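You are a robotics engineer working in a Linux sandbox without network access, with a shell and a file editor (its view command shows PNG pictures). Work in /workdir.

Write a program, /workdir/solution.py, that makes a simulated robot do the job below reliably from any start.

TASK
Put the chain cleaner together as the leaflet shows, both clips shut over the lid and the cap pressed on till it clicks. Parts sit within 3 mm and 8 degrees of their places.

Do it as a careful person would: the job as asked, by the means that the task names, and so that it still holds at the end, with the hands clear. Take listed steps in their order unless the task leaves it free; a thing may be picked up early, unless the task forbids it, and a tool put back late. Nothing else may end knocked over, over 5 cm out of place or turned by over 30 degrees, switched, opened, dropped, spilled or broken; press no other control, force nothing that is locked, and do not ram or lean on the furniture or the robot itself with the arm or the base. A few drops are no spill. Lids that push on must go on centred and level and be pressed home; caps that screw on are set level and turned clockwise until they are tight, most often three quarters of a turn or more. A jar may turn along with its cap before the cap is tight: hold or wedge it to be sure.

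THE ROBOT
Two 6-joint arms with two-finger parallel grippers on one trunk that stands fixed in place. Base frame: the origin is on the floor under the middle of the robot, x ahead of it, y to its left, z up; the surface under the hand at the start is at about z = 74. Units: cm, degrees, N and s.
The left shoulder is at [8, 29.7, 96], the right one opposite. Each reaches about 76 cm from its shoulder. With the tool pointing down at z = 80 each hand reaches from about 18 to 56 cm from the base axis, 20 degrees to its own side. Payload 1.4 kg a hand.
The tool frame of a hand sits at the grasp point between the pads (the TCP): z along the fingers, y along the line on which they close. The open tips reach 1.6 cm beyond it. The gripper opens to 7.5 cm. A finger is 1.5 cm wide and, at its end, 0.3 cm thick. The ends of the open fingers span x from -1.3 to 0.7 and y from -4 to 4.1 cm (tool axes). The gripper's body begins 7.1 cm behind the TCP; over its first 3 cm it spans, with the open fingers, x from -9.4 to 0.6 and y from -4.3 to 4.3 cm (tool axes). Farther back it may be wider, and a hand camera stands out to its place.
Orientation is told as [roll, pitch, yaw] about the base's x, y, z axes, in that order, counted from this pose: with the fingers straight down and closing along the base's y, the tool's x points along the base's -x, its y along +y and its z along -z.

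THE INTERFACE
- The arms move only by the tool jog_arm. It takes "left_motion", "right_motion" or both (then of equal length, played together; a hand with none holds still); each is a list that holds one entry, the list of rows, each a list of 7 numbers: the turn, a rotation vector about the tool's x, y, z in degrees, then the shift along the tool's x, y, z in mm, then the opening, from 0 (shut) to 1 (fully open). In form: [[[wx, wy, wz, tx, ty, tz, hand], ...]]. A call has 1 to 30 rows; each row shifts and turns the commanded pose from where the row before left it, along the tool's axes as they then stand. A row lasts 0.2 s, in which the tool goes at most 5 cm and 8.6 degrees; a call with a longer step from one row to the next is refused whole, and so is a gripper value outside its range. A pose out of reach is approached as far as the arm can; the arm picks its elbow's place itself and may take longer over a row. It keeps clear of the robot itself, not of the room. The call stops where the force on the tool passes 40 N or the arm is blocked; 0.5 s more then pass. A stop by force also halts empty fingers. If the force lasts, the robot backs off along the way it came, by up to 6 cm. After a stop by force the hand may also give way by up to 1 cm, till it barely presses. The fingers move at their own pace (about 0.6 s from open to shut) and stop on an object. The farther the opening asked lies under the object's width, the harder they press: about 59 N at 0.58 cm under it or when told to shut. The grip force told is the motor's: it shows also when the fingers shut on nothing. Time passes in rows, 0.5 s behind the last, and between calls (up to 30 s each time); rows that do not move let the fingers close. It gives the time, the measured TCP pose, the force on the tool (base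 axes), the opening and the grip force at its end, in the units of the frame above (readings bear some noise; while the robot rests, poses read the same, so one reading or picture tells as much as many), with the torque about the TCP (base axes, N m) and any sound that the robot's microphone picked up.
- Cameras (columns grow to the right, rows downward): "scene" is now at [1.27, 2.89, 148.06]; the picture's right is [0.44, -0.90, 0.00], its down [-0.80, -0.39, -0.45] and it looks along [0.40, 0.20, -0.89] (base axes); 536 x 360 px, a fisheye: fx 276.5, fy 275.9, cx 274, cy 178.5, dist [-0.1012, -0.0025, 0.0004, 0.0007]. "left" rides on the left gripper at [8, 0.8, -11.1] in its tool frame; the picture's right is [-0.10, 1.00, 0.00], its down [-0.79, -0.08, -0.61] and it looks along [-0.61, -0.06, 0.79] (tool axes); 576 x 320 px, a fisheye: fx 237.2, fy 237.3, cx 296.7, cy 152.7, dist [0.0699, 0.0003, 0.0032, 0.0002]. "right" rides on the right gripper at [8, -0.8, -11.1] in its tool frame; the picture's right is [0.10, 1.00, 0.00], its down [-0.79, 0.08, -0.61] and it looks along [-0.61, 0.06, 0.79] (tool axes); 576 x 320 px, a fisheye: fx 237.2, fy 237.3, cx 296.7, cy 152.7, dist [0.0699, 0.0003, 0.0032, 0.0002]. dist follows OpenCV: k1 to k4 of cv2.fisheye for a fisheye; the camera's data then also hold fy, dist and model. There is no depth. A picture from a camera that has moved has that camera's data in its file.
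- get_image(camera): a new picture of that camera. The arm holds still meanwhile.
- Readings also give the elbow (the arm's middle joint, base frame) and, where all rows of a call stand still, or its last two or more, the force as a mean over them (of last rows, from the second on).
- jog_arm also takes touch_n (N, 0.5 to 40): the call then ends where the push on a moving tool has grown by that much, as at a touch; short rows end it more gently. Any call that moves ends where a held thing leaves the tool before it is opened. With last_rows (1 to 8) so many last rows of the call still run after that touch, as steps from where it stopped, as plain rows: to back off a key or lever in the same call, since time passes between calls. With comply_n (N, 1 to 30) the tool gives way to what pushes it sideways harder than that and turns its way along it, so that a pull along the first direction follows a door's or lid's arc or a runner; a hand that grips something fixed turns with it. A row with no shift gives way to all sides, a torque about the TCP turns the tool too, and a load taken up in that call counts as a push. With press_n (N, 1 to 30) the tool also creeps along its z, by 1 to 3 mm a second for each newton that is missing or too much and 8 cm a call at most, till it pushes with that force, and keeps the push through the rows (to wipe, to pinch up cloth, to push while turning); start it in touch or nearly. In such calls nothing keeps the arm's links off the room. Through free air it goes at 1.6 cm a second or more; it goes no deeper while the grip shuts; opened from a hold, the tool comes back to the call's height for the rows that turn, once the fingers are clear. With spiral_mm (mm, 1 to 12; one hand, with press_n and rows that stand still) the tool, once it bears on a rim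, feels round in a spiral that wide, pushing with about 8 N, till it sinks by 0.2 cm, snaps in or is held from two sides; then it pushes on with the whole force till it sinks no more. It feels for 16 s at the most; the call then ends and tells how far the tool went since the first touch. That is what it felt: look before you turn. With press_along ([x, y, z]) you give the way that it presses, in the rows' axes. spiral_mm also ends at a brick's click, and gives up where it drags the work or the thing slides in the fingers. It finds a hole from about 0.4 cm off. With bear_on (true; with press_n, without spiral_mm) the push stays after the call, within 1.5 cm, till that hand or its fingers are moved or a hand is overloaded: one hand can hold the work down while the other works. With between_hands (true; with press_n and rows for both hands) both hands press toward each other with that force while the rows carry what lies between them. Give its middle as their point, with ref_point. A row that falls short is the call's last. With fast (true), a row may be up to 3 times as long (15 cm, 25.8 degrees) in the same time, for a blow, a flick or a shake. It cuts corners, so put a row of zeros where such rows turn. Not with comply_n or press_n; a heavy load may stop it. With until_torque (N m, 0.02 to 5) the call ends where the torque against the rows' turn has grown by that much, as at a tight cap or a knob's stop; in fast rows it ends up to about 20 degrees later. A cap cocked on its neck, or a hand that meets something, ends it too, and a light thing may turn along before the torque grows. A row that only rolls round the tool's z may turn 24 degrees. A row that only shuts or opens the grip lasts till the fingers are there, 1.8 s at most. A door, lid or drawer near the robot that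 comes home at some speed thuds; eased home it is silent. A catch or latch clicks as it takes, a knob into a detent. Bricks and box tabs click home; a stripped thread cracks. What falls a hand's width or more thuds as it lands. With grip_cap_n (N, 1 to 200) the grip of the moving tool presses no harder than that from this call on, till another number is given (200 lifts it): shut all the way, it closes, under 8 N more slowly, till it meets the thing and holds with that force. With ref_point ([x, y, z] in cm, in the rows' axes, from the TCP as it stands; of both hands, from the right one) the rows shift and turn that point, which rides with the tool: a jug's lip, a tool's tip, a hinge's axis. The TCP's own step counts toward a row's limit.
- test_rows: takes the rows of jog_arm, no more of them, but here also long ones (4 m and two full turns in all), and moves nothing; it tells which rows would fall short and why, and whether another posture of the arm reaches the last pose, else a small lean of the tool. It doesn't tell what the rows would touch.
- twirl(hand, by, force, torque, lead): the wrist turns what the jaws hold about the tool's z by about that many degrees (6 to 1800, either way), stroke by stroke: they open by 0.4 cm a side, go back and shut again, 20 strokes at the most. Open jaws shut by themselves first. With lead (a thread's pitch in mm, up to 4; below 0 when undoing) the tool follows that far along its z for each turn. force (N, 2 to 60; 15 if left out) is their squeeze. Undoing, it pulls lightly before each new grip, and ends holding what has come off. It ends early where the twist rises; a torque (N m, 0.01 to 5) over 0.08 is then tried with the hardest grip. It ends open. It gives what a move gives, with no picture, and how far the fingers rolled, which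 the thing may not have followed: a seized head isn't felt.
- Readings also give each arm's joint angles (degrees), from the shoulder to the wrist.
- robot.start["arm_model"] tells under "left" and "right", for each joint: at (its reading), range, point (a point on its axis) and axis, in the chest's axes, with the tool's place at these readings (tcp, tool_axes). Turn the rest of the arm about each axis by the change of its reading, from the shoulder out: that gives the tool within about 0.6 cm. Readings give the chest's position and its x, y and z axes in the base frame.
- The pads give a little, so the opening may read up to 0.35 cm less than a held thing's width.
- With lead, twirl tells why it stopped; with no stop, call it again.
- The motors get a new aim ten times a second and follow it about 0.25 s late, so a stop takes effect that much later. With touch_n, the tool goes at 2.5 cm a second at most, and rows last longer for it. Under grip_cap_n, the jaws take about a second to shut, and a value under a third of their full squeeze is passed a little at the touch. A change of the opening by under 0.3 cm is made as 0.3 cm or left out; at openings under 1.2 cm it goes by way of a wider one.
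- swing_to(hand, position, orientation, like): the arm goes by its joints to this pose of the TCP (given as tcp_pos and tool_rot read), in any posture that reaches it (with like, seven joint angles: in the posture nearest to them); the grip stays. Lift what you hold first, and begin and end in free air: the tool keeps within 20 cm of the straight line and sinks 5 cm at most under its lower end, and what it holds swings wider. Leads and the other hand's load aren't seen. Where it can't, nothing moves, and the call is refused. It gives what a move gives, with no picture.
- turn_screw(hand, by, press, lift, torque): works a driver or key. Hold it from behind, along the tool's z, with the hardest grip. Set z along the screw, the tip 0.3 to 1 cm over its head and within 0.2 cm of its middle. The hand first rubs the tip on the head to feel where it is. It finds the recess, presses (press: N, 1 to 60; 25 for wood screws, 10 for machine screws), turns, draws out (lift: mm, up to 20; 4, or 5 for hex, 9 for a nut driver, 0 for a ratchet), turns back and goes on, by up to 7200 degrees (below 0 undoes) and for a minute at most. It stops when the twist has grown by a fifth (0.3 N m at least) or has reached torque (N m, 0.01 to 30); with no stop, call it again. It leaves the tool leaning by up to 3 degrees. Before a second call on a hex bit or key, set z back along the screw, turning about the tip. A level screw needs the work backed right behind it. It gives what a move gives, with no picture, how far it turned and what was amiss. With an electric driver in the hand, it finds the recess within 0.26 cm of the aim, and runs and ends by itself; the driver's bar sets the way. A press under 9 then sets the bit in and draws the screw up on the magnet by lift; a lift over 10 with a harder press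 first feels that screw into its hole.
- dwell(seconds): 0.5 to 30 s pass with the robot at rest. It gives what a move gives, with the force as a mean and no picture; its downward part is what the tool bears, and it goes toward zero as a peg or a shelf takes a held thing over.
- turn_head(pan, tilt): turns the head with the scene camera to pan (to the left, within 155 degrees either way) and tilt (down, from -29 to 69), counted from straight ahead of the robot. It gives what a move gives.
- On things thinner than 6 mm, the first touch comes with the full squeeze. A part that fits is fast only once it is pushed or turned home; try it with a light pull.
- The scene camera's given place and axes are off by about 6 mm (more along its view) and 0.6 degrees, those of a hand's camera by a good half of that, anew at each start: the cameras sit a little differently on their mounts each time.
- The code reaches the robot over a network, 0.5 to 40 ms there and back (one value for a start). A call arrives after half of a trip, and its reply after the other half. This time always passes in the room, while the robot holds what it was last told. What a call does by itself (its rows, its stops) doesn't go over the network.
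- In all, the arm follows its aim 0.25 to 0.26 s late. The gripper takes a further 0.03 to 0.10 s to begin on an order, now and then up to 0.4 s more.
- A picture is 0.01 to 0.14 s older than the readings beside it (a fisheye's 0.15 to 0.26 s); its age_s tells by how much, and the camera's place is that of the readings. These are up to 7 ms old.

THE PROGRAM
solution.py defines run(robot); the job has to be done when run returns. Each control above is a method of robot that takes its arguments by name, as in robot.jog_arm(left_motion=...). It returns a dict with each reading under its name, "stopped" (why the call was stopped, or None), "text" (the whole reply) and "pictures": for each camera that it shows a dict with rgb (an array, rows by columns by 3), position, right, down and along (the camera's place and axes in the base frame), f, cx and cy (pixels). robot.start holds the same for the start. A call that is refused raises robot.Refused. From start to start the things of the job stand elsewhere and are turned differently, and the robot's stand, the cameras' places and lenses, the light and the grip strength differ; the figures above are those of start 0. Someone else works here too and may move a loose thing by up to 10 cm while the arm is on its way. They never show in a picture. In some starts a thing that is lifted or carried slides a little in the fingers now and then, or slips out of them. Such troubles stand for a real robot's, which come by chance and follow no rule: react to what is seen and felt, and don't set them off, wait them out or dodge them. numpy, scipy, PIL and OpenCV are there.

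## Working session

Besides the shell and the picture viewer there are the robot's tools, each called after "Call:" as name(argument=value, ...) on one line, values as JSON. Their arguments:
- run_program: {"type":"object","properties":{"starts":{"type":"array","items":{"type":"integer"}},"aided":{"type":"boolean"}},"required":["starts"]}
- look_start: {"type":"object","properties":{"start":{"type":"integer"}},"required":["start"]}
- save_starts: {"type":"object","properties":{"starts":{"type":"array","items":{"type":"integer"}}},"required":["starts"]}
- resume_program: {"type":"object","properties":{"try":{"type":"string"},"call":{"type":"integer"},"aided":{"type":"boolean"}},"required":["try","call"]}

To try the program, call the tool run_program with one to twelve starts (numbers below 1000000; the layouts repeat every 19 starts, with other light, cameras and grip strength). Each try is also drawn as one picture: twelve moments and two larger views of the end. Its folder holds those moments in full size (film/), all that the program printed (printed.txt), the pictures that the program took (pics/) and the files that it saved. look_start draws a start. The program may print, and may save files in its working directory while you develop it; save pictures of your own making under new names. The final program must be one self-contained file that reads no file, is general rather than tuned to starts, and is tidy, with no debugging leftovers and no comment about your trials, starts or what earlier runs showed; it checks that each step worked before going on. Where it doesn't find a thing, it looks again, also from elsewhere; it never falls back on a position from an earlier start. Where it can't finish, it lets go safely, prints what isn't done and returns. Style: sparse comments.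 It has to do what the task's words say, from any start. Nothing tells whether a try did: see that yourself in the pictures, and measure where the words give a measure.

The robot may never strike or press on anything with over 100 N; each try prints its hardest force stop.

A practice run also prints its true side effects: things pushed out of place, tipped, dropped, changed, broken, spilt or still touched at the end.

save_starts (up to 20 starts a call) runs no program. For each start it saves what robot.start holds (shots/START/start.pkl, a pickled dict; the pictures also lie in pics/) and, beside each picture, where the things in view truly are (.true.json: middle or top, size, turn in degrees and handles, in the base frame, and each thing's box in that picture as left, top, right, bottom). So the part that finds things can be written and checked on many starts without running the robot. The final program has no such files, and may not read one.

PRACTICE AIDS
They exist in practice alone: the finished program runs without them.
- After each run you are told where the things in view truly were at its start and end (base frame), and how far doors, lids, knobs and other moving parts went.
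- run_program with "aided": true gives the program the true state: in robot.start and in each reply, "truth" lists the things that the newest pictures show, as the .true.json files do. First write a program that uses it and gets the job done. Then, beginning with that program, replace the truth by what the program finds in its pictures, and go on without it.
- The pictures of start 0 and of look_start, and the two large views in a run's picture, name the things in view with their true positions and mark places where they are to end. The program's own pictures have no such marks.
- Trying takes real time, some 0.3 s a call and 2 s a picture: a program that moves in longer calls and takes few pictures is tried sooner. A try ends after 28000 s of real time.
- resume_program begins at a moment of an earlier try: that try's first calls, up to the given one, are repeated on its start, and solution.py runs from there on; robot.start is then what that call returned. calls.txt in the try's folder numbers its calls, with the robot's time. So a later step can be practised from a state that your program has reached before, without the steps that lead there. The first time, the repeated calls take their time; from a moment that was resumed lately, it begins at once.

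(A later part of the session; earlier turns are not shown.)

```bash
cd /workdir && sed -n 1010,1500p solution.py
```

```text
    def __init__(self, world):
        self.world = world
        self.bare = np.zeros(CELLS.shape[:2], bool)
        self.seen, self.paper, self.paint = (self.bare.copy() for _ in range(3))
        self.eye, self.room, self.glimpses, self.views = None, None, [], []

    def covered(self, eye, bodies):
        rays = (CELLS - eye).reshape(-1, 3)
        hidden = sum(np.isfinite(solid.hit(apply(inv(T), eye), rays @ T[:3, :3])) for _, solid, T, _ in bodies)
        return ndimage.binary_dilation(hidden.reshape(self.bare.shape) > 0, np.ones((3, 3)), 2)

    def map(self, picture):
        camera = self.world.camera(picture)[0]
        uv = picture.project(apply(inv(camera), CELLS))
        free = picture.shows(uv, 6) & (unit(CELLS - camera[:3, 3])[..., 2] < -0.5)
        free &= ~self.covered(camera[:3, 3], self.world.bodies())
        self.bare |= free & (sample(picture.likeness("table"), uv) > 0.5)
        self.paint |= free & (sample(picture.likeness("paint"), uv) > 0.5)
        if picture.camera == "scene":
            self.eye = camera[:3, 3]
            self.seen |= free
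            self.paper |= free & (sample(picture.likeness("paper"), uv) > 0.5)
        self.build()

    def explain(self, name):
        self.seen &= ~self.covered(self.eye, [b for b in self.world.bodies() if b[0] == name])
        self.build()

    def block(self, points):
        """Marks the table under some points as taken."""
        near = np.linalg.norm(CELLS[:, :, None, :2] - points[::3, :2], axis=3).min(2) < 1.5
        self.seen, self.bare = self.seen | near, self.bare & ~near
        self.build()

    def past_front_edge(self):
        """The cells on the table or behind it. Before it the head camera sees the floor."""
        cells = np.argwhere(ndimage.binary_opening(self.bare))
        if len(cells) < 100:
            return np.ones_like(self.bare)
        outline = cv2.convexHull(np.int32(np.r_[cells, cells + 9 * (cells + CELLS[0, 0, :2] - self.eye[:2])][:, ::-1]))
        return cv2.fillConvexPoly(np.zeros(self.bare.shape, np.uint8), outline, 1) > 0

    def build(self):
        """Large white patches are upright sheets, painted ones may be stands; the other clutter counts as low."""
        clutter = ndimage.binary_opening(self.seen & ~self.bare, np.ones((2, 2)))
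        standing = clutter & self.past_front_edge()
        sheets = ndimage.label(ndimage.binary_closing(self.paper & ~self.bare, iterations=3) & standing)[0]
        large = np.bincount(sheets.ravel())[sheets] * (sheets > 0) > 130
        tall = ndimage.binary_dilation(ndimage.binary_fill_holes(large), iterations=3, mask=clutter)
        stands = ndimage.binary_dilation(ndimage.binary_opening(self.paint & standing, np.ones((2, 2))), iterations=2)
        self.room = [ndimage.distance_transform_edt(~m) - ndimage.distance_transform_edt(m) if m.any() else np.full(m.shape, 99)
                     for m in (clutter, stands, tall)]

    def clearance(self, p):
        """Distance of points from the clutter."""
        at = (p[:, :2] - CELLS[0, 0, :2])[:, ::-1]
        low, stands, tall = (sample(np.float32(room), at) for room in self.room)
        z = p[:, 2] - TABLE
        return np.min([np.maximum(low, z - 4.2), np.maximum(stands, z - 17), np.maximum(tall + 0.15 * z, z - 28)], 0)

    def blind_spots(self):
        """Places all over the table, beginning with those where most is unexplained."""
        table = ndimage.binary_closing(self.bare, iterations=5) & in_reach(CELLS)
        doubt, spots = ndimage.gaussian_filter(np.float32(table & ~self.bare), 3) + 1e-3 * table, []
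        while doubt.max() > 5e-4 and len(spots) < 10:
            spots.append(CELLS[np.unravel_index(doubt.argmax(), doubt.shape)])
            doubt[np.linalg.norm(CELLS - spots[-1], axis=2) < 14] = 0
        return spots

    def seeds(self, picture, camera, thing, rest, others):
        """Places on the table where a patch of the thing's colour lies."""
        solid = thing.solids[0][0]
        centre = apply(rest, solid.centre)
        uv = picture.pixels()[::2, ::2]
        spots = on_plane(camera, picture.ray(uv), TABLE + centre[2])
        usable = in_reach(spots) & picture.shows(uv)
        if picture.camera in HANDS:
            usable = usable * np.clip(2 - np.linalg.norm(spots - camera[:3, 3], axis=2) / 27, 0, 1)
        if not usable.any():
            return []
        size = min(solid.radius, 0.4 * solid.radius + 0.6) * picture.focal[0] / (camera[2, 3] - TABLE) / 1.3
        like = np.max([picture.likeness(s.colour) for s, _ in self.world.assembly(thing.name) if s.radius >= solid.radius], 0)
        wood = picture.likeness("wood")
        response = cv2.GaussianBlur(like, (0, 0), 0.5 * size) * cv2.GaussianBlur(wood, (0, 0), 2 * size + 1)
        response = response[::2, ::2] * usable
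        peaks = (response == ndimage.maximum_filter(response, 2 * int(0.6 * size + 1) + 1)) & (response > 0.05)
        spots = spots[peaks][np.argsort(-response[peaks])]
        for _, other, T, _ in others:
            spots = spots[~(other.hit(apply(inv(T), camera[:3, 3]), (spots - camera[:3, 3]) @ T[:3, :3]) < 1.1)]
        return spots[:6]

    def rate(self, picture, camera, thing, T, others, window):
        """Score of a pose on the table, and the pose slid to where it fits best."""
        mine = [(None, solid, T @ local, None) for solid, local in self.world.assembly(thing.name)]
        centre = apply(T, mine[0][1].centre)
        scale = picture.focal[0] / np.linalg.norm(centre - camera[:3, 3])
        score, offset, share = self.world.match(picture, camera, mine, others, window * scale, on_wood=True)
        moved = on_plane(camera, picture.ray(picture.project(apply(inv(camera), centre)) + offset), centre[2])
        return score * min(1.0, 0.3 + share), shift(*(moved - centre)) @ T

    def settle(self, picture, camera, thing, T, others, period):
        """The best few turns and shifts of a pose on the table, with their scores."""
        def turned(T, angle, window):
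            centre = apply(T, thing.solids[0][0].centre)
            return self.rate(picture, camera, thing, shift(*centre) @ turn(z=angle) @ shift(*-centre) @ T, others, window)

        tries = [turned(T, a, 0.4 + 0.5 * thing.solids[0][0].radius) for a in np.arange(0, max(min(period, 180), 1), 22.5)]
        scores = np.array([score for score, _ in tries])
        peaks = (scores >= np.maximum(np.roll(scores, 1), np.roll(scores, -1))) & (scores > max(0.2, 0.88 * scores.max()))
        out = []
        for i in np.flatnonzero(peaks)[:3]:
            for flip in (0, 180) if period == 360 else (0,):
                best = turned(tries[i][1], flip, 1.0)
                for angle in (10, 5, 2.5) if period else ():
                    best = max([best] + [turned(best[1], a, 0.5) for a in (-angle, angle)], key=lambda t: t[0])
                out.append(best)
        return out

    def search(self, picture, name):
        """Poses on the table at which the picture may show the thing, best first."""
        thing, camera = self.world.things[name], self.world.camera(picture)[0]
        others = [b for b in self.world.bodies() if b[0] != name and self.world.root(b[0]) != name]
        solid, out = thing.solids[0][0], []
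        for fallen, rest in enumerate(thing.rests):
            found, period = [], 180 if fallen else PERIOD.get(thing.kind, 180)
            for spot in self.seeds(picture, camera, thing, rest, others):
                if all(np.linalg.norm(spot - apply(T, solid.centre)) > 0.8 * solid.radius for _, T in found):
                    found += self.settle(picture, camera, thing, shift(*spot[:2], TABLE) @ rest, others, period)
            out += found
        return sorted(out, key=lambda t: -t[0])

    def lean(self, thing):
        """The pose near its last place, at any height and slant, that covers most of its colours in the latest views."""
        layers, (x, y, _) = [], thing.last
        for picture, camera in self.views[-5:]:
            uv = picture.pixels()[::2, ::2]
            for (solid, _), weight in zip(thing.solids, (1, 5)):
                gain = weight * (picture.likeness(solid.colour)[::2, ::2] - 0.45) * picture.shows(uv)
                layers.append((picture, inv(camera), solid.points[::len(solid.points) // 60 + 1], np.float32(gain)))

        def judge(choice):
            T, score = shift(*choice[:3]) @ turn(z=choice[5]) @ turn(y=choice[4]) @ turn(x=choice[3]), 0
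            for picture, view, points, gain in layers:
                outline = cv2.convexHull(np.int32(8 * picture.project(apply(view @ T, points))))
                score += np.vdot(cv2.fillConvexPoly(np.zeros_like(gain), outline, 1, shift=4), gain)
            return score, T, choice

        random = np.random.default_rng(len(self.views))
        low, high = np.array([(x - 12, y - 12, TABLE, -55, -40, -30), (x + 12, y + 12, TABLE + 7, 55, 40, 210)])
        found = [judge(random.uniform(low, high)) for _ in range(1500)]
        for size in np.geomspace(0.1, 0.006, 20):
            found = sorted(found, key=lambda t: -t[0])[:20]
            found += [judge(np.clip(random.normal(choice, size * (high - low)), low, high)) for _, _, choice in found * 10]
        return max(found, key=lambda t: t[0])[1]

    def identify_dropped(self, picture, name):
        """Takes a dropped thing into the world, however it has come to rest. That needs several views."""
        world, thing = self.world, self.world.things[name]
        self.views.append((picture, world.camera(picture)[0]))
        if len(self.views) < 3:
            return
        world.put(name, None, self.lean(thing), spread(0.4, 0.4, 0.4, 5, 3, 3))
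        x, P, share = world.fit(picture, [name], False, world.fit(picture, [name])[0])
        T, (score, _, shown) = world.frame(name, x)[0], world.overlay(picture, name, x)
        if T[2, 3] > PROPPED and shown > 0.6 and (share[name] or 0) + score > 1.5:
            return world.accept(x, P)
        thing.T = None
        self.glimpses += [(name, T[:3, 3])] * bool(score > 0.6)
        if T[2, 3] < PROPPED or len(self.views) > 4:
            self.identify(picture, name)

    def identify(self, picture, name):
        """Takes the thing into the world if a hand's picture shows it beyond doubt."""
        world, thing = self.world, self.world.things[name]
        before, fits = (world.x.copy(), world.P.copy(), thing.parent, thing.T), []
        found = self.search(picture, name)[:4 * len(thing.rests)]
        for score, T in found:
            reverse = PERIOD.get(thing.kind) == 360 and T[:3, 0] @ found[0][1][:3, 0] < -0.9
            if (found[0][0] if reverse else score) > 0.42 and np.linalg.norm(T[:3, 3] - picture.given[:3, 3]) < 46:
                world.put(name, None, T, np.zeros(6))
                world.loosen(name, spread(2, 2, 0.01, 0.1, 0.1, 6), pose(T[:3, :3].T))
                if name == "paddle":
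                    world.turn_blades(picture)
                x, P, share = world.fit(picture, [name], slide=False)
                others = [b for b in world.bodies(x) if b[0] != name and world.root(b[0]) != name]
                quality = (share[name] or 0) + self.rate(picture, world.camera(picture, x)[0], thing, world.frame(name, x)[0], others, 0)[0]
                fits.append((quality, T, x, P))
                world.things["paddle"].shape(MODELS["paddle"])
        world.x, world.P, thing.parent, thing.T = before
        if not fits:
            return False
        quality, T, x, P = max(fits, key=lambda fit: fit[0])
        rivals = [fit[0] for fit in fits if PERIOD.get(thing.kind) == 360 and fit[1][:3, 0] @ T[:3, 0] < 0]
        least = 1.15 if name == "paddle" and T[2, 2] > 0.9 else 1.2 if name == "tub" else 1.3
        expected = thing.last is not None and np.linalg.norm(T[:2, 3] - thing.last[:2]) < 14
        least -= min(0.4, 0.08 + 0.12 * thing.sought) if expected else min(0.24, 0.08 * thing.sought)
        too_far = np.linalg.norm(T[:3, 3] - picture.given[:3, 3]) - 24 - 1.7 * thing.solids[0][0].radius
        if quality < max([least + 0.1 * np.clip(too_far, 0, 3.2)] + [rival + 0.08 for rival in rivals]):
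            self.glimpses += [(name, T[:3, 3])] * bool(quality > least)
            return False
        thing.parent, thing.T = None, T
        world.accept(x, P)
        self.explain(name)
        return True


# ---------------------------------------------------------------- planning

AROUND = range(0, 360, 15)
# Ways to grip: point in the thing, how far the tips go past it, width, turns of the tool, cost.
# The first one, with its first turn, is the grip for fitting the part.
WHEEL_GRIPS = [((0, 0, 1.25), 0.4, 1.8, (0,), 0), ((0, 0, 0.1), 0.6, 3.3, (90, 270), 1)]
GRIPS = {
    "tub": [((-2.7, 0, 4.2), 0.6, 4.4, (0, 180), 0), ((3.6, 0, 4.3), 0.6, 4.4, (0, 180), 1.5)],
    "magnet": [((0, 0, 1.75), 0.45, 1.6, (270,), 0)],
    "sponge": [((0, 0, 4.85), 0.45, 3.6, (0,), 0), ((0, 0, 4.2), 0.6, 2.0, (90,), 0.3),
               ((0, 0, 4.9), 0.65, 4.0, range(10, 175, 5), 2)],
    "brush": WHEEL_GRIPS,
    "paddle": WHEEL_GRIPS,
    "handle": [((0, 0.3, 1.1), 0.7, 2.1, (270, 90), 0)],
    "lid": [((-1.5, 0, 2.25), 0.5, 4.4, (0,), 0), ((0, 0, 3.4), 0.4, 1.3, AROUND[:12], 1.5)],
    "cap": [((0, 0, 0.75), 0.45, 2.1, (0,), 0)],
}
FITTING_TILTS = {"magnet": (-8, 0), "handle": (-3, 5), "sponge": (0, 15), "lid": (0, 12), "cap": (0, 15)}
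TILTS = (0, 15, 30, 40, 46, 50, 56, 60, 64, -15)
RAISING_TILTS, FLAT_TILTS = (-38, -44, -50), (-75, -90)  # a fallen sponge is stood up, or else carried as it lies
END_OVER_END = {"sponge": shift(z=5.37) @ turn(x=180)}
APART = 3.0
WRISTS = np.array([(8.7, y, z) for y in (-17.3, 17.3) for z in (16, 24)])  # over the tub, while the hand leans for a clip
LENS = (8.4, 0, -12)
BALLS = np.array([[*LENS, 2.4], [3.5, 0, -12, 2.2], [-4.4, 0, -9.5, 5.2], [-4.4, 0, -15, 4.2]])
FINGER_BALLS = np.array([[0, 0.2, 0.9, 0.9], [-0.9, 0.4, -1, 1.6], [-1.2, 1.1, -4.3, 2.2], [-4, 0.9, -3.8, 2.0], [-8, 1.2, -5.2, 2.1]])


def grasp(point, depth, yaw, tilt):
    return shift(*point) @ turn(z=yaw) @ turn(y=-tilt) @ pose(DOWN) @ shift(z=depth - 1.6)


def lies(kind, T):
    return kind in END_OVER_END and T[2, 2] < 0.5


def symmetries(kind, lying):
    turns = [turn(z=a) for a in {0: AROUND, 180: (0, 180), 360: (0,)}[PERIOD.get(kind, 180)]]
    if kind in REST:
        return [S @ turn(y=-a) for S in turns for a in TILTS]
    return turns + [END_OVER_END[kind] @ S for S in turns if lying]


def other(hand):
    return HANDS[hand == "left"]


def home(q):
    return np.r_[min(q[0], 50), PARK[1:5], q[5]]


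class Pick:
    def __init__(self, cost, hand, symmetry, grip, width):
        self.cost, self.hand, self.symmetry, self.grip, self.width = cost, hand, symmetry, grip, width
        self.opening = min(OPEN, width + 1.7)


class Planner:
    def __init__(self, rig, finder):
        self.rig, self.world, self.finder = rig, rig.world, finder
        self.random = np.random.default_rng(0)
        self.stubborn = Counter()  # how often no way was found to move a thing
        self.failed = []  # poses of the tool in which a thing could not be taken
        self.fingers = [MODELS[name][0].cloud for name in ("finger+", "finger-")]

    def obstacles(self, *without):
        return [b for b in self.world.bodies() if b[0] not in HANDS + without and self.world.root(b[0]) not in without]

    @staticmethod
    def distance(p, obstacles):
        d = np.full(len(p), 9.0)
        for _, solid, T, _ in obstacles:
            near = np.linalg.norm(p - apply(T, solid.centre), axis=1) < solid.radius + 7
            if near.any():
                d[near] = np.minimum(d[near], solid.distance(apply(inv(T), p[near])))
        return d

    def balls(self, hand, q, width):
        """The arm and hand as spheres: centres and radii."""
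        _, joints, T = self.rig.arms[hand].kin.chain(q)
        own = np.concatenate([BALLS] + [(FINGER_BALLS + (0, width / 2, 0, 0)) * (1, s, 1, 1) for s in (-1, 1)])
        links = np.concatenate([np.linspace(a, b, 6)[1:] for a, b in zip(joints[1:5], joints[2:])])
        return apply(self.world.base(hand)[0], np.r_[apply(T, own[:, :3]), links]), np.r_[own[:, 3], np.full(len(links), 4.2)]

    def claim(self, hand, q=None, width=None):
        """The spheres where the robot reckons them, with the room that it keeps around its links."""
        arm = self.rig.arms[hand]
        read = arm.q if q is None else q - self.world.joint_error(hand, q, np.zeros(6))
        centres, radii = self.balls(hand, read, arm.width if width is None else width)
        return apply(inv(self.world.base(hand)[0]), centres), radii + (np.arange(len(radii)) >= 14)

    @staticmethod
    def apart(a, b):
        return (np.linalg.norm(a[0][:, None] - b[0], axis=2) - a[1][:, None] - b[1]).min()

    def near_body(self, hand, q):
        centres, radii = self.balls(hand, q, OPEN)
        return q[2] > 142 or q[0] > 70 or (centres[:14, 0] - radii[:14]).min() < 17

    def strain(self, hand, T, margin=2.0):
        """Joint angles for a pose and a cost that grows toward the joints' limits, or None."""
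        q = self.rig.solve(hand, T, margin)
        if q is None:
            return None
        kin = self.rig.arms[hand].kin
        room = np.r_[np.minimum(q - kin.low, kin.high - q), q[2] - 25, 150 - q[2], 75 - q[0]].clip(0)
        return q, np.exp(-room / 8).sum() + (abs(q[4] - 90) / 70) ** 2 + (q[5] / 170) ** 2

    def hand_cost(self, hand, T, opening, obstacles, near_body=np.inf, margin=0.3):
        """Cost of bringing the hand down to a pose; infinite where it would not fit."""
        found = self.strain(hand, T)
        if found is None or self.rig.solve(hand, shift(z=4) @ T) is None:
            return np.inf
        tips = np.concatenate([apply(T @ shift(y=s * opening / 2), cloud) for s, cloud in zip((1, -1), self.fingers)])
        centres, radii = (np.delete(v, np.s_[4:14], 0) for v in self.balls(hand, found[0], opening))
        fine = min(self.distance(tips + (0, 0, up), obstacles).min() for up in (0, 2))
        coarse = (np.minimum(self.distance(centres, obstacles), centres[:, 2] - TABLE) - radii).min()
        clutter = min(self.finder.clearance(tips).min(), (self.finder.clearance(centres) - radii).min())
        if fine < margin or coarse < 0.2 or tips[:, 2].min() < TABLE + 0.1 or clutter < -3:
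            return np.inf
        return (found[1] + (tilt_of(T) / 45) ** 2 + 1.5 * max(0, 1.2 - fine) + max(0, 1.5 - coarse)
                + 1.2 * max(0, 1.5 - clutter) + (near_body if self.near_body(hand, found[0]) else 0))

    def permitted(self, hand, T, opening):
        ends = [self.rig.solve(hand, offset @ T, -2) for offset in (shift(z=4), shift(-0.8, 0, -0.3))]
        if ends[0] is None or ends[1] is None:
            return False
        path = self.rig.joint_path(hand, [home(ends[0])] + ends)
        return not any(self.near_body(hand, q) for q in ends) or self.rig.hindrance(hand, path, opening) in (None, "arm")

    def failures(self, hand, T):
        steps = [inv(T) @ failed for who, failed in self.failed if who == hand]
        return sum(np.linalg.norm(step[:3, 3]) < 3 and np.linalg.norm(rotvec(step[:3, :3])) < 0.4 for step in steps)

    def picks(self, name, hand, fitting, count=1, at=None):
        """Ways to take a thing, best first."""
        thing = self.world.things[name]
        at, obstacles, out = self.world.pose(name) if at is None else at, self.obstacles(name), []
        rolls, lying = thing.kind in REST, lies(thing.kind, at)
        for i, (point, depth, width, yaws, cost) in enumerate(GRIPS[thing.kind][:1 if fitting else None]):
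            tilts = RAISING_TILTS + FLAT_TILTS if lying else TILTS
            if fitting or (rolls and i == 0):
                tilts = FITTING_TILTS.get(thing.kind, (0,))
            for symmetry in [np.eye(4)] if rolls and i else symmetries(thing.kind, lying):
                for yaw in yaws[:1 if fitting else None]:
                    for k, tilt in enumerate(tilts):
                        T = at @ symmetry @ grasp(point, depth, yaw, tilt)
                        if thing.parent is None and abs(T[2, 1]) > 0.2 and not thing.leans():
                            continue
                        low = apply(T, np.array([[0.55, 0, 1.6], [-0.55, 0, 1.6]]))[:, 2].min()
                        T = shift(z=max(0, TABLE + 0.28 - low)) @ T
                        pick = Pick(cost + 0.4 * k * fitting + 5 * (tilt in FLAT_TILTS), hand, symmetry, inv(at @ symmetry) @ T, width)
                        pick.cost += 1.2 * self.failures(hand, T) ** 2
                        pick.cost += self.hand_cost(hand, T, pick.opening, obstacles, np.inf if fitting else 1.5, 0.0 if thing.parent else 0.3)
                        out.append(pick)
        out = sorted((p for p in out if p.cost < np.inf), key=lambda p: p.cost)[:40]
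        return list(islice((p for p in out if self.permitted(hand, at @ p.symmetry @ p.grip, p.opening)), count))

    def work_zone(self, tub):
        """Points on the table that the tub, its handle and the fingers around them need."""
        zone = np.r_[np.mgrid[-8:9:2, -5:6:2].reshape(2, -1).T, np.mgrid[-6:-1:2, -12:-5:2].reshape(2, -1).T, [[6, -7], [8, -7]]]
        return apply(tub, np.c_[zone, np.full(len(zone), 0.8)])

    def near(self, points, gap, but):
        """The loose things within a gap of some points, the nearest first."""
        gaps = {name: self.distance(points, [b for b in self.obstacles() if self.world.root(b[0]) == name]).min()
                for name, thing in self.world.things.items() if name != but and thing.T is not None and thing.parent is None}
        return [name for name in sorted(gaps, key=gaps.get) if gaps[name] < gap]

    def in_the_way(self, tub):
        return self.near(self.work_zone(tub), 1.6, "tub")

    def work_cost(self, tub):
        """How awkward it is to fit the parts with the tub in this pose."""
        offset = tub[:2, 3] - self.rig.arms["left"].kin.foot
        radius, azimuth = np.linalg.norm(offset), np.degrees(np.arctan2(offset[1], offset[0]))
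        room = self.finder.clearance(np.r_[self.work_zone(tub), apply(tub, box(9, 11, -2, 2, 6.5, 6.5))]).min()
        wrist_room = self.finder.clearance(apply(tub, WRISTS)).min()
        return (((radius - 31) / 6) ** 2 + ((azimuth + 24) / 16) ** 2 + (wrap(yaw_of(tub) - azimuth) / 12) ** 2
                + 4 * max(0, 2 - room) + 0.8 * max(0, 5.5 - wrist_room) + 3 * max(0, 35.5 - tub[0, 3]))

    def site_cost(self, tub):
        return self.work_cost(tub) + sum(1.5 + 3 * self.stubborn[name] for name in self.in_the_way(tub))

    def work_pose(self):
        foot = self.rig.arms["left"].kin.foot
        poses = [shift(*foot, TABLE) @ turn(z=a) @ shift(x=r) for a in range(-44, 5, 4) for r in np.arange(27, 40, 1.5)]
        return min(sorted(poses, key=self.work_cost)[:60], key=self.site_cost)

    def spots(self, name, site):
        """Free places on the table near the left arm, best first: cost and pose.
        They lie off the site for the work, and for the tub on the way to it."""
        thing, obstacles, out = self.world.things[name], self.obstacles(name), []
        zone, cloud = self.work_zone(site), self.world.cloud(name)[::3]
        foot = self.rig.arms["left"].kin.foot
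        for x, y in np.mgrid[24:66:2.5, -19:54:2.5].reshape(2, -1).T:
            radius = np.linalg.norm((x, y) - foot)
            for yaw in range(0, min(PERIOD.get(thing.kind, 180), 360) or 1, 30) if 24 < radius < 56 else ():
                T = thing.on_table(x, y, yaw)
                p = apply(T, cloud)
                room, cost = self.finder.clearance(p * (1, 1, 0)).min() - 1, ((radius - 36) / 11) ** 2
                if name == "tub":
                    cost += 4.5 + abs(wrap(yaw - yaw_of(site))) / 60 + np.linalg.norm((x, y) - site[:2, 3]) / 15
                else:
                    room = min(room, np.linalg.norm(p[:, None, :2] - zone[:, :2], axis=2).min() - 0.5)
                if room > 1.5:
                    room = min(room, self.distance(p, obstacles).min())
                if room > 1.5:
                    out.append((cost + 0.5 * max(0, 4.5 - room), T))
        out += [(cost + 3, T @ rest) for cost, T in out[::5] for rest in thing.rests if lies(thing.kind, rest)]
        return sorted(out, key=lambda t: t[0])

    def transfer(self, name, goals, then_fit):
        """The best way to carry a thing to one of the goals: a pick, and the pose in which it is put down."""
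        thing, obstacles = self.world.things[name], self.obstacles(name)
        picks = sorted((p for hand in HANDS for p in self.picks(name, hand, False, 8)), key=lambda p: p.cost)
        turns = np.arange(0, 360, PERIOD.get(thing.kind, 180) or 30)
        best = (np.inf, None, None)
        for cost, goal in goals:
            if not picks or cost + picks[0].cost > best[0]:
                break
            ways = []
            for pick in picks:
                for T in (goal @ turn(z=a) @ (pick.symmetry if thing.kind in REST else np.eye(4)) for a in turns):
                    found = self.strain(pick.hand, T @ pick.grip)
                    if found is not None:
                        ways.append((pick.cost + found[1], pick, T))
            for _, pick, T in sorted(ways, key=lambda w: w[0])[:3]:
                total = cost + pick.cost + 0.7 * self.hand_cost(pick.hand, T @ pick.grip, pick.opening, obstacles)
                if total < best[0] and then_fit:
                    total += min([p.cost for p in self.picks(name, "left", not lies(thing.kind, goal), at=goal)] + [8])
                if total < best[0]:
                    best = total, pick, T
        return best

    def set_down(self, name, goals):
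        """The best of the goals for a thing as it is held. If it has swung too far, it is laid down askew."""
        thing, obstacles = self.world.things[name], self.obstacles(name)
        turns, cloud = np.arange(0, 360, PERIOD.get(thing.kind, 180) or 30), thing.cloud()
        for grip in (thing.T, thing.gripped):
            ways, askew = [], inv(grip) @ thing.T
            for cost, goal in goals:
                for T in (goal @ turn(z=a) @ askew for a in turns):
                    T = shift(z=TABLE - apply(T, cloud)[:, 2].min()) @ T
                    found = self.strain(thing.parent, T @ inv(thing.T))
                    if found is not None and tilt_of(T @ inv(thing.T)) < 70:
                        ways.append((cost + found[1], cost, T))
            ways = [(cost + self.hand_cost(thing.parent, T @ inv(thing.T), thing.width + 1.5, obstacles), T)
                    for _, cost, T in sorted(ways, key=lambda w: w[0])[:60]]
            cost, T = min(ways, key=lambda w: w[0], default=(np.inf, None))
            if cost < np.inf:
                return T
        raise Failed(f"there is no place for the {name}")

    def rooms(self, centres, radii, obstacles):
        """How far some spheres are from the things, from the clutter and from the table."""
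        return ([self.distance(centres, obstacles), self.finder.clearance(centres), centres[:, 2] - TABLE] - radii).min(1)

    def room(self, centres, radii, obstacles):
        return self.rooms(centres, radii, obstacles).min()

    def view(self, hand, points, wish, opening=OPEN, keep_clear=(), blockers=(), aside=0):
        """Joint angles from which the hand's camera sees some points well. wish gives the cost of a direction."""
        mount, obstacles, now = self.world.mounts[hand], self.obstacles(), self.rig.joints(hand)
        target, picture = points.mean(0), self.world.latest[hand]
        low, high = np.array([(19, -360, 17, -100, 12, -aside), (36, 720, 88, 100, 22, aside)])

        def judge(choice):
            distance, azimuth, elevation, roll, above, beside = choice
            sight = turn(z=azimuth) @ turn(y=elevation - 90) @ turn(z=roll) @ pose(DOWN)
            eye = shift(*target) @ sight @ shift(z=-distance)
            tool = eye @ turn(x=beside) @ turn(y=above) @ shift(*-mount[:3, 3])
            found = self.strain(hand, tool, 4)
            if found is None:
                return np.inf, None, choice
            (q, cost), eye = found, eye[:3, 3]
            claim = self.claim(hand, q, opening)
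            fault = max(0, 3.3 - self.room(*self.balls(hand, q, opening), obstacles)) + 3 * self.near_body(hand, q)
            fault += max([0] + [APART + 0.6 - self.apart(claim, b) for b in keep_clear])
            fault += sum(3 * (solid.hit(apply(inv(T), eye), (target - eye)[None] @ T[:3, :3])[0] < 1) for _, solid, T, _ in blockers)
            cost += distance / 6 + wish(sight[:3, 2]) + np.abs(q - now).sum() / 400 + (beside / 60) ** 2
            cost += 0.3 * max(0, 1 - self.finder.clearance(np.linspace(eye, target + (0, 0, 4), 6)).min())
            cost += 4 * np.mean(~picture.shows(picture.project(apply(inv(tool @ mount), points)), 10))
            return cost + 4 * fault, q if fault < 0.6 else None, choice
```

```bash
cd /workdir && sed -n 1500,1960p solution.py
```

```text
        found = [judge(self.random.uniform(low, high)) for _ in range(500)]
        for size in (1, 1, 0.6, 0.6, 0.3, 0.3) if keep_clear else (0.6,):
            found = sorted(found, key=lambda t: t[0])[:10]
            found += [judge(np.clip(self.random.normal(choice, size * np.array([3, 20, 8, 20, 3, 12])), low, high))
                      for _, _, choice in found for _ in range(12)]
        return min([t[:2] for t in found if t[1] is not None] + [(np.inf, None)], key=lambda t: t[0])

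    def burden(self, hand, q, width):
        """The spheres of an arm together with the points of what it holds."""
        centres, radii = self.balls(hand, q, width)
        for name, thing in self.world.things.items():
            if thing.parent == hand:
                cloud = apply(self.rig.tool_at(hand, q) @ thing.T, self.world.cloud(name)[::4])
                centres, radii = np.r_[centres, cloud], np.r_[radii, np.zeros(len(cloud))]
        return centres, radii

    def margins(self, hand, path, ends):
        """The way gone at each point of a path, and the room that is wanted there."""
        points = [self.rig.tool_at(hand, q)[:3, 3] for q in path]
        gone = np.r_[0, np.cumsum(np.linalg.norm(np.diff(points, axis=0), axis=1))][:, None]
        return gone, np.minimum(3.0, np.minimum(ends[0] + 0.3 * gone, ends[1] + 0.3 * (gone[-1] - gone)) - 0.4)

    def low_ways(self, hand, goal, width, ends):
        """Paths that rise only where something stands, so that a load has not far to fall. The lowest comes first."""
        rig, start, obstacles, out = self.rig, self.rig.joints(hand), self.obstacles(hand), []
        first, middle, last = (rig.tool_at(hand, q) for q in (start, (start + goal) / 2, goal))
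        across = unit(np.cross(last[:3, 3] - first[:3, 3], (0, 0, 1)))
        for via in (rig.solve(hand, shift(*d * across) @ middle) for d in (0, -5, 5, -10, 10)):
            if via is not None:
                path = [start] + rig.joint_path(hand, [via, goal], 0)
                gone, needed = self.margins(hand, path, ends)
                rises = [next((h for h in range(20) if all(self.rooms(centres + (0, 0, h), radii, obstacles) > least + 0.3)), 20)
                         for (centres, radii), least in zip((self.burden(hand, q, width) for q in path), needed)]
                rises = (rises - 0.8 * np.abs(gone - gone.T)).max(1)
                path = [rig.solve(hand, shift(z=h) @ rig.tool_at(hand, q)) for q, h in zip(path, rises)]
                if all(q is not None for q in path):
                    out.append(rig.joint_path(hand, path[:1]) + path[1:-1] + list(np.linspace(path[-1], goal, int(rises[-1] / 2) + 2)))
        return sorted(out, key=lambda path: sum(rig.tool_at(hand, q)[2, 3] - TABLE - 4 for q in path))

    def high_ways(self, hand, goal):
        rig, start = self.rig, self.rig.joints(hand)

        def raised(q, height):
            T = rig.tool_at(hand, q)
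            up = rig.solve(hand, shift(z=max(0, TABLE + height - T[2, 3])) @ T)
            return [] if up is None or T[2, 3] > TABLE + height - 1 else [up]

        both = [home(start), home(goal)]
        return [rig.joint_path(hand, raised(start, height) + vias + raised(goal, height) + [goal])
                for height, vias in ((0, []), (12, []), (15, []), (18, []), (14, both[:1]), (14, both[1:]), (14, both), (0, both))]

    def route(self, hand, goal, opening, shun):
        """A joint path to the goal that keeps clear of the table's things, its distance from the other arm,
        and what would still hinder it."""
        rig, obstacles, partner = self.rig, self.obstacles(hand), self.claim(other(hand))
        width = rig.arms[hand].width if opening is None else opening
        laden = any(thing.parent == hand for thing in self.world.things.values())

        def room(q):
            spheres = self.burden(hand, q, width)
            return self.rooms(*spheres, obstacles), min(self.apart(b, partner) for b in (spheres, self.claim(hand, q, width)))

        ends, best = (room(rig.joints(hand))[0], room(goal)[0]), (-np.inf,)
        for path in (self.low_ways(hand, goal, width, ends) if laden else []) + self.high_ways(hand, goal):
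            free, apart = map(np.array, zip(*map(room, path)))
            worth, apart, hindrance = min(0, (free - self.margins(hand, path, ends)[1]).min() + 0.5 * laden), apart.min(), None
            if worth > best[0] and (apart < 8 or any(self.near_body(hand, q) for q in path)):
                hindrance = rig.hindrance(hand, path, width)
                worth, apart = worth - 50 * (hindrance not in (None, "arm")), min(apart, -8) if hindrance == "arm" else apart
            worth += shun * min(0, apart - APART)
            if worth > best[0]:
                best = worth, path, apart, hindrance
            if worth == 0:
                break
        return best[1:]


# ---------------------------------------------------------------- handling things

SQUEEZE = {"sponge": 12, "cap": 18, "handle": 55, "magnet": 45}
NUDGED = spread(0.25, 0.25, 0.005, 0.05, 0.05, 2)
GRIPPED = spread(0.08, 0.015, 0.08, 0.6, 1.5, 0.6)
SLID = spread(0.12, 0, 0.12, 0, 2.5, 0)
SWUNG = spread(0.08, 0, 0.08, 0, 6, 0)
SUBSETS = [[j for j in range(6) if n >> j & 1] for n in range(1, 64)]


class Hands:
    def __init__(self, robot):
        self.rig = Rig(robot)
        self.world, self.things = self.rig.world, self.rig.world.things
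        self.finder = Finder(self.world)
        self.planner = Planner(self.rig, self.finder)
        self.picture, self.facing = None, 0.0

    def held(self, hand):
        return next((name for name, thing in self.things.items() if thing.parent == hand), None)

    def unsettle(self, name, scale=1.0):
        """Allows for a thing having moved, in the ways that it can."""
        thing = self.things[name]
        if thing.parent in HANDS:
            self.world.loosen(name, scale * (SWUNG if name == "handle" else SLID), thing.pads)
        elif thing.leans():
            self.world.loosen(name, spread(0.1, 0.1, 0.1, 2, 1, 1))
        elif thing.parent is None:
            self.world.loosen(name, scale * NUDGED, pose(thing.T[:3, :3].T))
        else:
            self.world.loosen(name, scale * spread(0.1, 0.1, 0.12, 2, 2, 2))

    def unsettle_arm(self, hand):
        self.world.fade(("play", hand), np.ones(6), 2 * PLAY)

    def doubt_arm(self, hand, degrees):
        self.world.fade(("arm", hand), np.ones(15), np.r_[[degrees] * 6, [0] * 9])

    def reshape(self, picture, names):
        """The sponge is as narrow as the grip makes it."""
        sponge = self.things["sponge"]
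        sponge.shape(MODELS["sponge"])
        if sponge.parent in HANDS:
            across = "y" if abs(sponge.T[1, 1]) > 0.7 else "x"
            sponge.shape(sponge_model(**{across: min(1.76, self.rig.arms[sponge.parent].width / 2 + 0.02)}))
        if "paddle" in names:
            self.world.turn_blades(picture)

    def swing_of(self, picture, name):
        """The pose, swung about the pads, in which a held thing fits the picture best."""
        world, thing = self.world, self.things[name]
        hand, camera, others = world.pose(thing.parent), world.camera(picture)[0], [b for b in world.bodies() if b[0] != name]
        return max((thing.T @ thing.pads @ turn(y=a) @ inv(thing.pads) for a in range(-56, 57, 7)),
                   key=lambda T: world.match(picture, camera, [(None, thing.solids[0][0], hand @ T, None)], others, 3)[0])

    def retries(self, picture, name):
        """Under which shares of its edges a thing is sought anew, and from which poses."""
        thing = self.things[name]
        if thing.parent == picture.camera:
            yield 0.45 if name == "magnet" else 0.9, lambda: thing.T
            yield 0.35, lambda: thing.gripped
            if name in ("sponge", "handle"):
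                yield 0.68, lambda: self.swing_of(picture, name)
        elif not (name == "magnet" and thing.parent in HANDS):  # from the side, its glints pass for edges
            yield 0.55, lambda: thing.T

    def see(self, hand, *names):
        """Takes a picture and updates the things from it. Tells for each whether it was there (None: out of view)."""
        world, names = self.world, [name for name in names if self.things[name].T is not None]
        self.picture = picture = self.rig.look(hand)
        self.reshape(picture, names)
        x, P, share = world.fit(picture, [hand] + names)
        for name in names:
            thing = self.things[name]
            own = thing.parent == hand
            for limit, guess in self.retries(picture, name):
                if share[name] is not None and share[name] < limit and (own or world.overlay(picture, name)[2] > 0.25):
                    before = world.P.copy(), thing.T
                    thing.T = guess()
                    self.unsettle(name, 3)
                    if not own:
                        self.unsettle_arm(hand)
                    again = world.fit(picture, [hand] + names)
                    if (again[2][name] or 0) > max(share[name] + 0.1, 0.48):
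                        x, P, share = again
                    else:
                        world.P, thing.T = before
        there = {name: None if share[name] is None else bool(share[name] > 0.28) for name in names}
        if False in there.values():
            x, P, _ = world.fit(picture, [hand] + [name for name in names if there[name]])
        world.accept(x, P)
        self.things["paddle"].shape(MODELS["paddle"])
        if there.get("tub") and self.things["tub"].parent is None:
            self.check_facing(picture)
        return there

    def realign(self, hand, *names):
        """Puts an arm's errors in doubt again, if its camera's picture then fits clearly better."""
        world, picture, before = self.world, self.rig.look(hand), self.world.P.copy()
        self.reshape(picture, names)
        plain = world.fit(picture, [hand, *names])[2]
        self.doubt_arm(hand, 2)
        x, P, share = world.fit(picture, [hand, *names], False, world.fit(picture, [hand, *names])[0])
        gains = [(share[name] or 0) - max(0.3, plain[name] or 0) for name in names]
        world.accept(*(x, P) if sum(gains) > 0.15 and min(gains) > -0.03 else (world.x, before))
        self.things["paddle"].shape(MODELS["paddle"])

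    def check_facing(self, picture):
        self.facing = min(1.0, self.facing + self.world.facing(picture))
        if self.facing < -0.4:
            self.facing = 0.4
            self.world.hand_over("tub", None, turn(z=180))
            raise Moved("the tub stands the other way round")

    def in_view(self, hand, name):
        """The share of a thing that lies in the field of a hand's camera."""
        picture = self.world.latest[hand]
        T = inv(self.world.camera(picture)[0]) @ self.world.pose(name)
        return picture.shows(picture.project(apply(T, self.things[name].cloud())), 8).mean()

    def travel(self, hand, goal, opening=None):
        """Goes to joint angles or a pose by a clear way; an idle other arm makes room."""
        q = goal if goal.ndim == 1 else self.rig.solve(hand, goal, -7)
        if q is None:
            raise Failed(f"the {hand} hand cannot reach there")
        idle = self.held(other(hand)) is None and np.abs(self.rig.joints(other(hand)) - PARK).max() > 5
        path, apart, hindrance = self.planner.route(hand, q, opening, 0.1 if idle else 1)
        if apart < APART and idle:
            self.park(other(hand))
            path, _, hindrance = self.planner.route(hand, q, opening, 1)
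        if hindrance == "arm":
            raise Failed("the other arm is in the way")
        self.rig.follow(hand, path, opening)

    def park(self, *hands):
        for hand in hands:
            if np.abs(self.rig.joints(hand) - PARK).max() > 5:
                self.rig.follow(hand, self.planner.route(hand, PARK, None, 1)[0])

    def separate(self):
        """Draws the arms apart where they have come too near each other."""
        rig, planner = self.rig, self.planner
        for hand in sorted(HANDS, key=lambda h: -self.world.pose(h)[2, 3]):
            partner, ways = planner.claim(other(hand)), []
            if planner.apart(planner.claim(hand), partner) > APART:
                return
            for x, y in np.mgrid[-4:5:4, -4:5:4].reshape(2, -1).T:
                q = rig.solve(hand, shift(x, y, 3) @ self.world.pose(hand))
                if q is not None and rig.hindrance(hand, rig.joint_path(hand, [q]), rig.arms[hand].width) is None:
                    room = planner.room(*planner.balls(hand, q, rig.arms[hand].width), planner.obstacles(hand))
                    ways.append((planner.apart(planner.claim(hand, q), partner) + 3 * min(0, room), q))
            if ways and (self.world.pose(hand)[2, 3] > TABLE + 9 or self.held(hand) is None):
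                rig.follow(hand, rig.joint_path(hand, [max(ways, key=lambda w: w[0])[1]]))

    def lift(self, hand, height):
        """Raises the hand: straight, drawn in where it is at the end of its reach, or else by the shoulder alone."""
        rig, T = self.rig, self.world.pose(hand)
        inward = rig.arms[hand].kin.foot - T[:2, 3]
        for margin, d in ((0, 0), (0, 0.5), (0, 1.5), (0, 3), (0, -2), (-1, 0)):
            goal = shift(*unit(inward) * d, height) @ T
            if rig.solve(hand, goal, margin) is not None:
                return rig.line(hand, [goal])
        rig.follow(hand, rig.joint_path(hand, [rig.joints(hand) - np.eye(6)[1] * np.degrees(height / np.linalg.norm(inward))]))

    def miss(self, hand, local, goal, tolerance, arc):
        """Error of a frame on the tool from its goal and what each joint does to it, both in tolerances.
        With arc, it is the error that would remain after the shoulder alone has set the height."""
        T, axes = self.world.pose(hand) @ local, np.kron(np.eye(2), goal[:3, :3].T)
        error = axes @ np.r_[goal[:3, 3] - T[:3, 3], rotvec(goal[:3, :3] @ T[:3, :3].T)]
        J = axes @ self.rig.arms[hand].kin.jacobian(self.rig.joints(hand), apply(inv(self.world.base(hand)[0]), T[:3, 3]))
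        M = np.eye(6)
        M[:2, 2] = -arc * J[:2, 1] / J[2, 1]
        return M @ error / tolerance, M @ J / tolerance[:, None]

    def steer(self, hand, local, goal, tolerance, arc=False, tries=8):
        """Joints stop with some scatter, so few are moved at a time, again and again till the error is small."""
        for n in range(tries):
            error, J = self.miss(hand, local, goal, tolerance, arc)
            if np.abs(error).max() < 1:
                break
            best = (-np.inf, None)
            for joints in SUBSETS:
                A, step = J[:, joints], np.zeros(6)
                step[joints] = np.linalg.solve(A.T @ A + 0.05 * np.eye(len(joints)), A.T @ error)
                rest, scatter = np.abs(error - J @ step), np.sqrt((A * A).sum(1) * 0.16 ** 2 + 0.02)
                chance = np.log(special.ndtr((1 - rest) / scatter) - special.ndtr((-1 - rest) / scatter) + 1e-12).sum()
                best = max(best, (chance - 0.1 * rest @ rest, step), key=lambda t: t[0])
            self.rig.follow(hand, [self.rig.joints(hand) + best[1] / max(1, np.abs(best[1]).max() / 2.5)], least=0.02)
        return np.abs(self.miss(hand, local, goal, tolerance, arc)[0])

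    def confirm(self, hand, name, anew=False):
        """Makes sure that a loose thing still lies where it was."""
        before = self.world.pose(name)
        near = [n for n, t in self.things.items() if n != name and t.T is not None and t.parent is None
                and np.linalg.norm(t.T[:2, 3] - before[:2, 3]) < (24 if n == "tub" else 12) and self.in_view(hand, n) > 0.5]
        for n in near + [name]:
            self.unsettle(n, 0.1)
        for n, there in self.see(hand, name, *near).items():
            if there is False and (n == name or self.in_view(hand, n) == 1) and not self.finder.identify(self.picture, n):
                self.lose(n)
        if anew:
            self.finder.identify(self.picture, name)
        moved = inv(before) @ self.world.pose(name)
        if np.linalg.norm(moved[:3, 3]) > 2 or moved[2, 2] < 0.9 or PERIOD.get(self.things[name].kind, 1) and moved[0, 0] < 0.94:
            raise Moved(f"the {name} has moved")

    def lose(self, name):
        thing = self.things[name]
        if thing.T is not None:
            thing.last, thing.sought, self.finder.views = self.world.pose(name)[:3, 3], 0, []
        thing.T = thing.parent = None
        thing.rests[1:] = FALLEN.get(thing.kind, [])

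    def take(self, name, pick):
        hand, rig, world, thing = pick.hand, self.rig, self.world, self.things[name]

        def goal(up=0.0):
            T = world.pose(name) @ pick.symmetry @ pick.grip
            return shift(z=up) @ T @ shift(y=-up * T[2, 1] * thing.leans())

        self.park(other(hand))
        self.planner.failed.append((hand, goal()))
        self.travel(hand, goal(4), pick.opening)
        self.confirm(hand, name, anew=name == "handle" and thing.parent is None)
        rig.line(hand, [goal(1.8)])
        self.confirm(hand, name)
        self.steer(hand, np.eye(4), goal(1.8), spread(0.25, 0.2, 0.4, 2.5, 3, 3), tries=3)
        rig.line(hand, [goal()])
        self.confirm(hand, name)
        self.steer(hand, shift(z=1.1), goal() @ shift(z=1.1), spread(0.13, 0.12, 0.11, 1.2, 2, 2), tries=6)
        rig.grip(hand, 0, SQUEEZE.get(thing.kind, 22))
        width = rig.arms[hand].width
        skew = wrap(yaw_of(pick.grip) - 90, 180)
        if name == "sponge" and 3 < abs(skew) < 70 and 0.8 < width < 1.8:  # it has turned its narrow way between the pads
            pick = Pick(0, hand, pick.symmetry @ turn(z=skew), turn(z=-skew) @ pick.grip, 2.0)
        if not -(2.2 if name == "sponge" else 0.55) < width - pick.width < 0.35:
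            rig.grip(hand, pick.opening)
            self.unsettle(name, 2)
            raise Failed(f"the {name} is not in the fingers")
        world.hand_over(name, hand, pick.symmetry)
        thing.pads, thing.width = pick.grip @ shift(z=1.1), pick.width
        pads = thing.T @ thing.pads
        squared = pose(rot(np.cross(pads[:3, 1], (0, 1, 0))) @ pads[:3, :3], pads[:3, 3] * (1, 0, 1))
        thing.gripped = squared @ inv(thing.pads)
        world.put(name, hand, thing.gripped, np.zeros(6))
        world.loosen(name, GRIPPED, thing.pads)
        self.see(hand, name)
        self.lift(hand, 3)
        self.check_grip(hand, name)
        self.planner.failed.pop()

    def let_go(self, hand, name, gap):
        """Opens the fingers till they are clear of a thing by the gap."""
        opening = min(OPEN, self.things[name].width + 2 * gap)
        for _ in range(5):
            with suppress(Stopped):
                self.rig.grip(hand, opening)
                if self.rig.arms[hand].width > opening - 0.25:
                    return
                self.rig.grip(hand, self.rig.arms[hand].width - 0.35)
                self.lift(hand, 0.3)

    def check_grip(self, hand, name, *others):
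        self.unsettle(name, 0.07)
        there = self.see(hand, name, *others)
        if self.rig.arms[hand].width < 0.6:
            raise Failed(f"the {name} has slipped")
        return there

    def put_down(self, hand, name, goal):
        rig, world, thing = self.rig, self.world, self.things[name]

        def height():
            return apply(world.pose(name), thing.cloud())[:, 2].min() - TABLE

        self.park(other(hand))
        self.travel(hand, shift(z=3) @ goal @ inv(thing.T))
        self.check_grip(hand, name)
        rig.line(hand, [shift(z=0.7) @ goal @ inv(thing.T)])
        self.steer(hand, thing.T, shift(z=0.5) @ goal, spread(0.4, 0.4, 0.3, 1.5, 1.5, 3), tries=4)
        for beyond in (0.12, 0.4, 0.8):
            rig.line(hand, [shift(z=-height() - beyond) @ world.pose(hand)], free=False)
            if height() < 0.3:
                break
        T = world.pose(name)
        if height() > 0.7:
            self.finder.block(apply(T, thing.cloud()))
            raise Failed(f"something lies under the {name}")
        self.let_go(hand, name, 0.75)
        rest = shift(*(T - goal)[:2, 3]) @ goal if lies(thing.kind, goal) else thing.on_table(*T[:2, 3], yaw_of(T))
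        world.put(name, None, rest, np.zeros(6))
        self.unsettle(name, 2)
        self.lift(hand, 4)
        self.confirm(hand, name)


# ---------------------------------------------------------------- the job

class Seat:
    """A part's place, how far above it the part meets a rim, and the play that it has there."""

    def __init__(self, place, entry, play, turns, top, base="tub", tip=(0, 0, 0), span=(0, 0), floor=0.0, ceiling=np.inf,
                 dip=0.45, sunk=0.17, above=((0.2, 0, 0.5),), lead=(0, 0), sight=(0, 1, 0), limits=(0.27, 6)):
        self.place, self.entry, self.play, self.base = shift(*place), entry, np.array(play), base
        self.tolerance = spread(*0.75 * self.play, 0.12, *turns)
        self.tip = shift(*tip)  # the point that goes in first
        self.ends = np.array([(*span, 0)]) * [[1], [-1]]  # from there to both ends that must sink in
        self.floor, self.ceiling = floor, ceiling  # the fingertips end between these heights
        self.top = top  # where to press on the part
        self.above = above  # the way down to the opening
        self.lead = np.array([*lead, 0])  # where to aim first
        self.dip, self.sunk, self.sight, self.limits = dip, sunk, sight, limits

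    def chance(self, errors, soft):
        x, y, yaw = np.abs(np.moveaxis(errors, -1, 0))
        return sigmoid((self.play[0] - x) / soft) * sigmoid((self.play[1] - y - yaw * self.ends[0, 0]) / soft)


def wheel_seat(x):
    return Seat((x, 0, 4.1), 0.97, (0.12, 0.05), (1.2, 8, 1.5), (0, 0, 1.6), span=(0, 1.5), floor=4.9, sunk=0.31, limits=(0.3, 10))


SEATS = {
    "magnet": Seat((*CUP, 0.35), 1.05, (0.055, 0.055), (2, 2, 10), (0, 0, 2.2), ceiling=1.95,
                   above=((0, -0.6, 2), (0, -0.5, 0.6), (0.2, 0, 0.5)), limits=(0.5, 14)),
    "sponge": Seat((6.11, 0, 0.35), 3.25, (0.11, 0.12), (1.2, 1.2, 1.5), (0, 0, 5.35), floor=5.25,
                   above=((-0.25, 0, 1.8), (-0.25, 0, 0.5))),
    "brush 1": wheel_seat(NOTCHES[0]),
    "paddle": wheel_seat(NOTCHES[1]),
    "brush 2": wheel_seat(NOTCHES[2]),
    "handle": Seat((SLOT - 0.04, -6.72, 0.2), 2.42, (0.05, 0.06), (1.5, 1.5, 2), (0, 2.3, 2.1), tip=(0, 4.3, 0), dip=0.3,
                   above=((0, -0.6, 1.5), (0, -0.6, 0.6), (0.2, -0.05, 0.5)), lead=(0.04, 0.05), sight=(-0.75, 0.65, 0), limits=(0.3, 6)),
    "lid": Seat((0, 0, 4.25), 0.55, (0.2, 0.1), (1.2, 0.7, 0.7), (-1.5, 0, 2.8), span=(7.5, 0),
                above=((3.5, 0, 1.5), (-0.6, 0.2, 1.5, 6, 18, 1.2), (-0.6, 0.2, 0.5, 6, 18, 1.2)), limits=(0.3, 3)),
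    "cap": Seat((0, 0, 3.05), 0.62, (0.055, 0.055), (1.5, 1.5, 15), (0, 0, 1.26), base="lid", dip=0.35, limits=(0.35, 8)),
}
HEEL = shift(-7.5, 2.2)  # the corner of the lid that goes on first
CLIP_STROKE = ((65, 45), (50, 38), (35, 28), (22, 15), (12, 0))  # the clip's angle and the hand's lean
HEAD_VIEWS = ((35, 55), (-18, 55), (10, 55))
GAP = 0.25
SLIM = 1.5


class Job(Hands):
    def __init__(self, robot):
        super().__init__(robot)
        self.site, self.done = None, []

    def unknown(self):
        return [name for name, thing in self.things.items() if thing.T is None]

    def scan(self, views=HEAD_VIEWS):
        """Maps the table with the head camera. Gives, for each missing thing, places where it may be."""
        hints = []
        self.park(*HANDS)
        for pan, tilt in views:
            self.rig.turn_head(pan, tilt)
            picture = self.rig.look("scene")
            self.finder.map(picture)
            for name in self.unknown():
                hints += [(score, name, T[:3, 3]) for score, T in self.finder.search(picture, name) if score > 0.3]
        return [hint[1:] for hint in sorted(hints, key=lambda h: (h[1] != "tub", -h[0]))]

    def lid_dropped(self, near):
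        lid = self.things["lid"]
        return lid.T is None and lid.last is not None and np.linalg.norm((lid.last - near)[:2]) < 15

    def inspect(self, point):
        """Looks at a place from near by, and takes in whatever missing thing shows there."""
        views, point = [], point + (0, 0, 4 * self.lid_dropped(point))
        for hand in HANDS:
            busy = [self.planner.claim(other(hand))] if self.held(other(hand)) else []
            cost, q = self.planner.view(hand, point[None], lambda d: 1.5 * (1 + d[2]), keep_clear=busy)
            views.append((cost + 4 * bool(self.held(hand)), q, hand))
        _, q, hand = min(views, key=lambda v: v[0])
        if q is None:
            return
        self.travel(hand, q, None if self.held(hand) else OPEN)
        self.see(hand, *[name for name, thing in self.things.items() if thing.T is not None and thing.parent is None])
        for name in self.unknown():
            identify = self.finder.identify_dropped if name == "lid" and self.lid_dropped(point) else self.finder.identify
            identify(self.picture, name)
```

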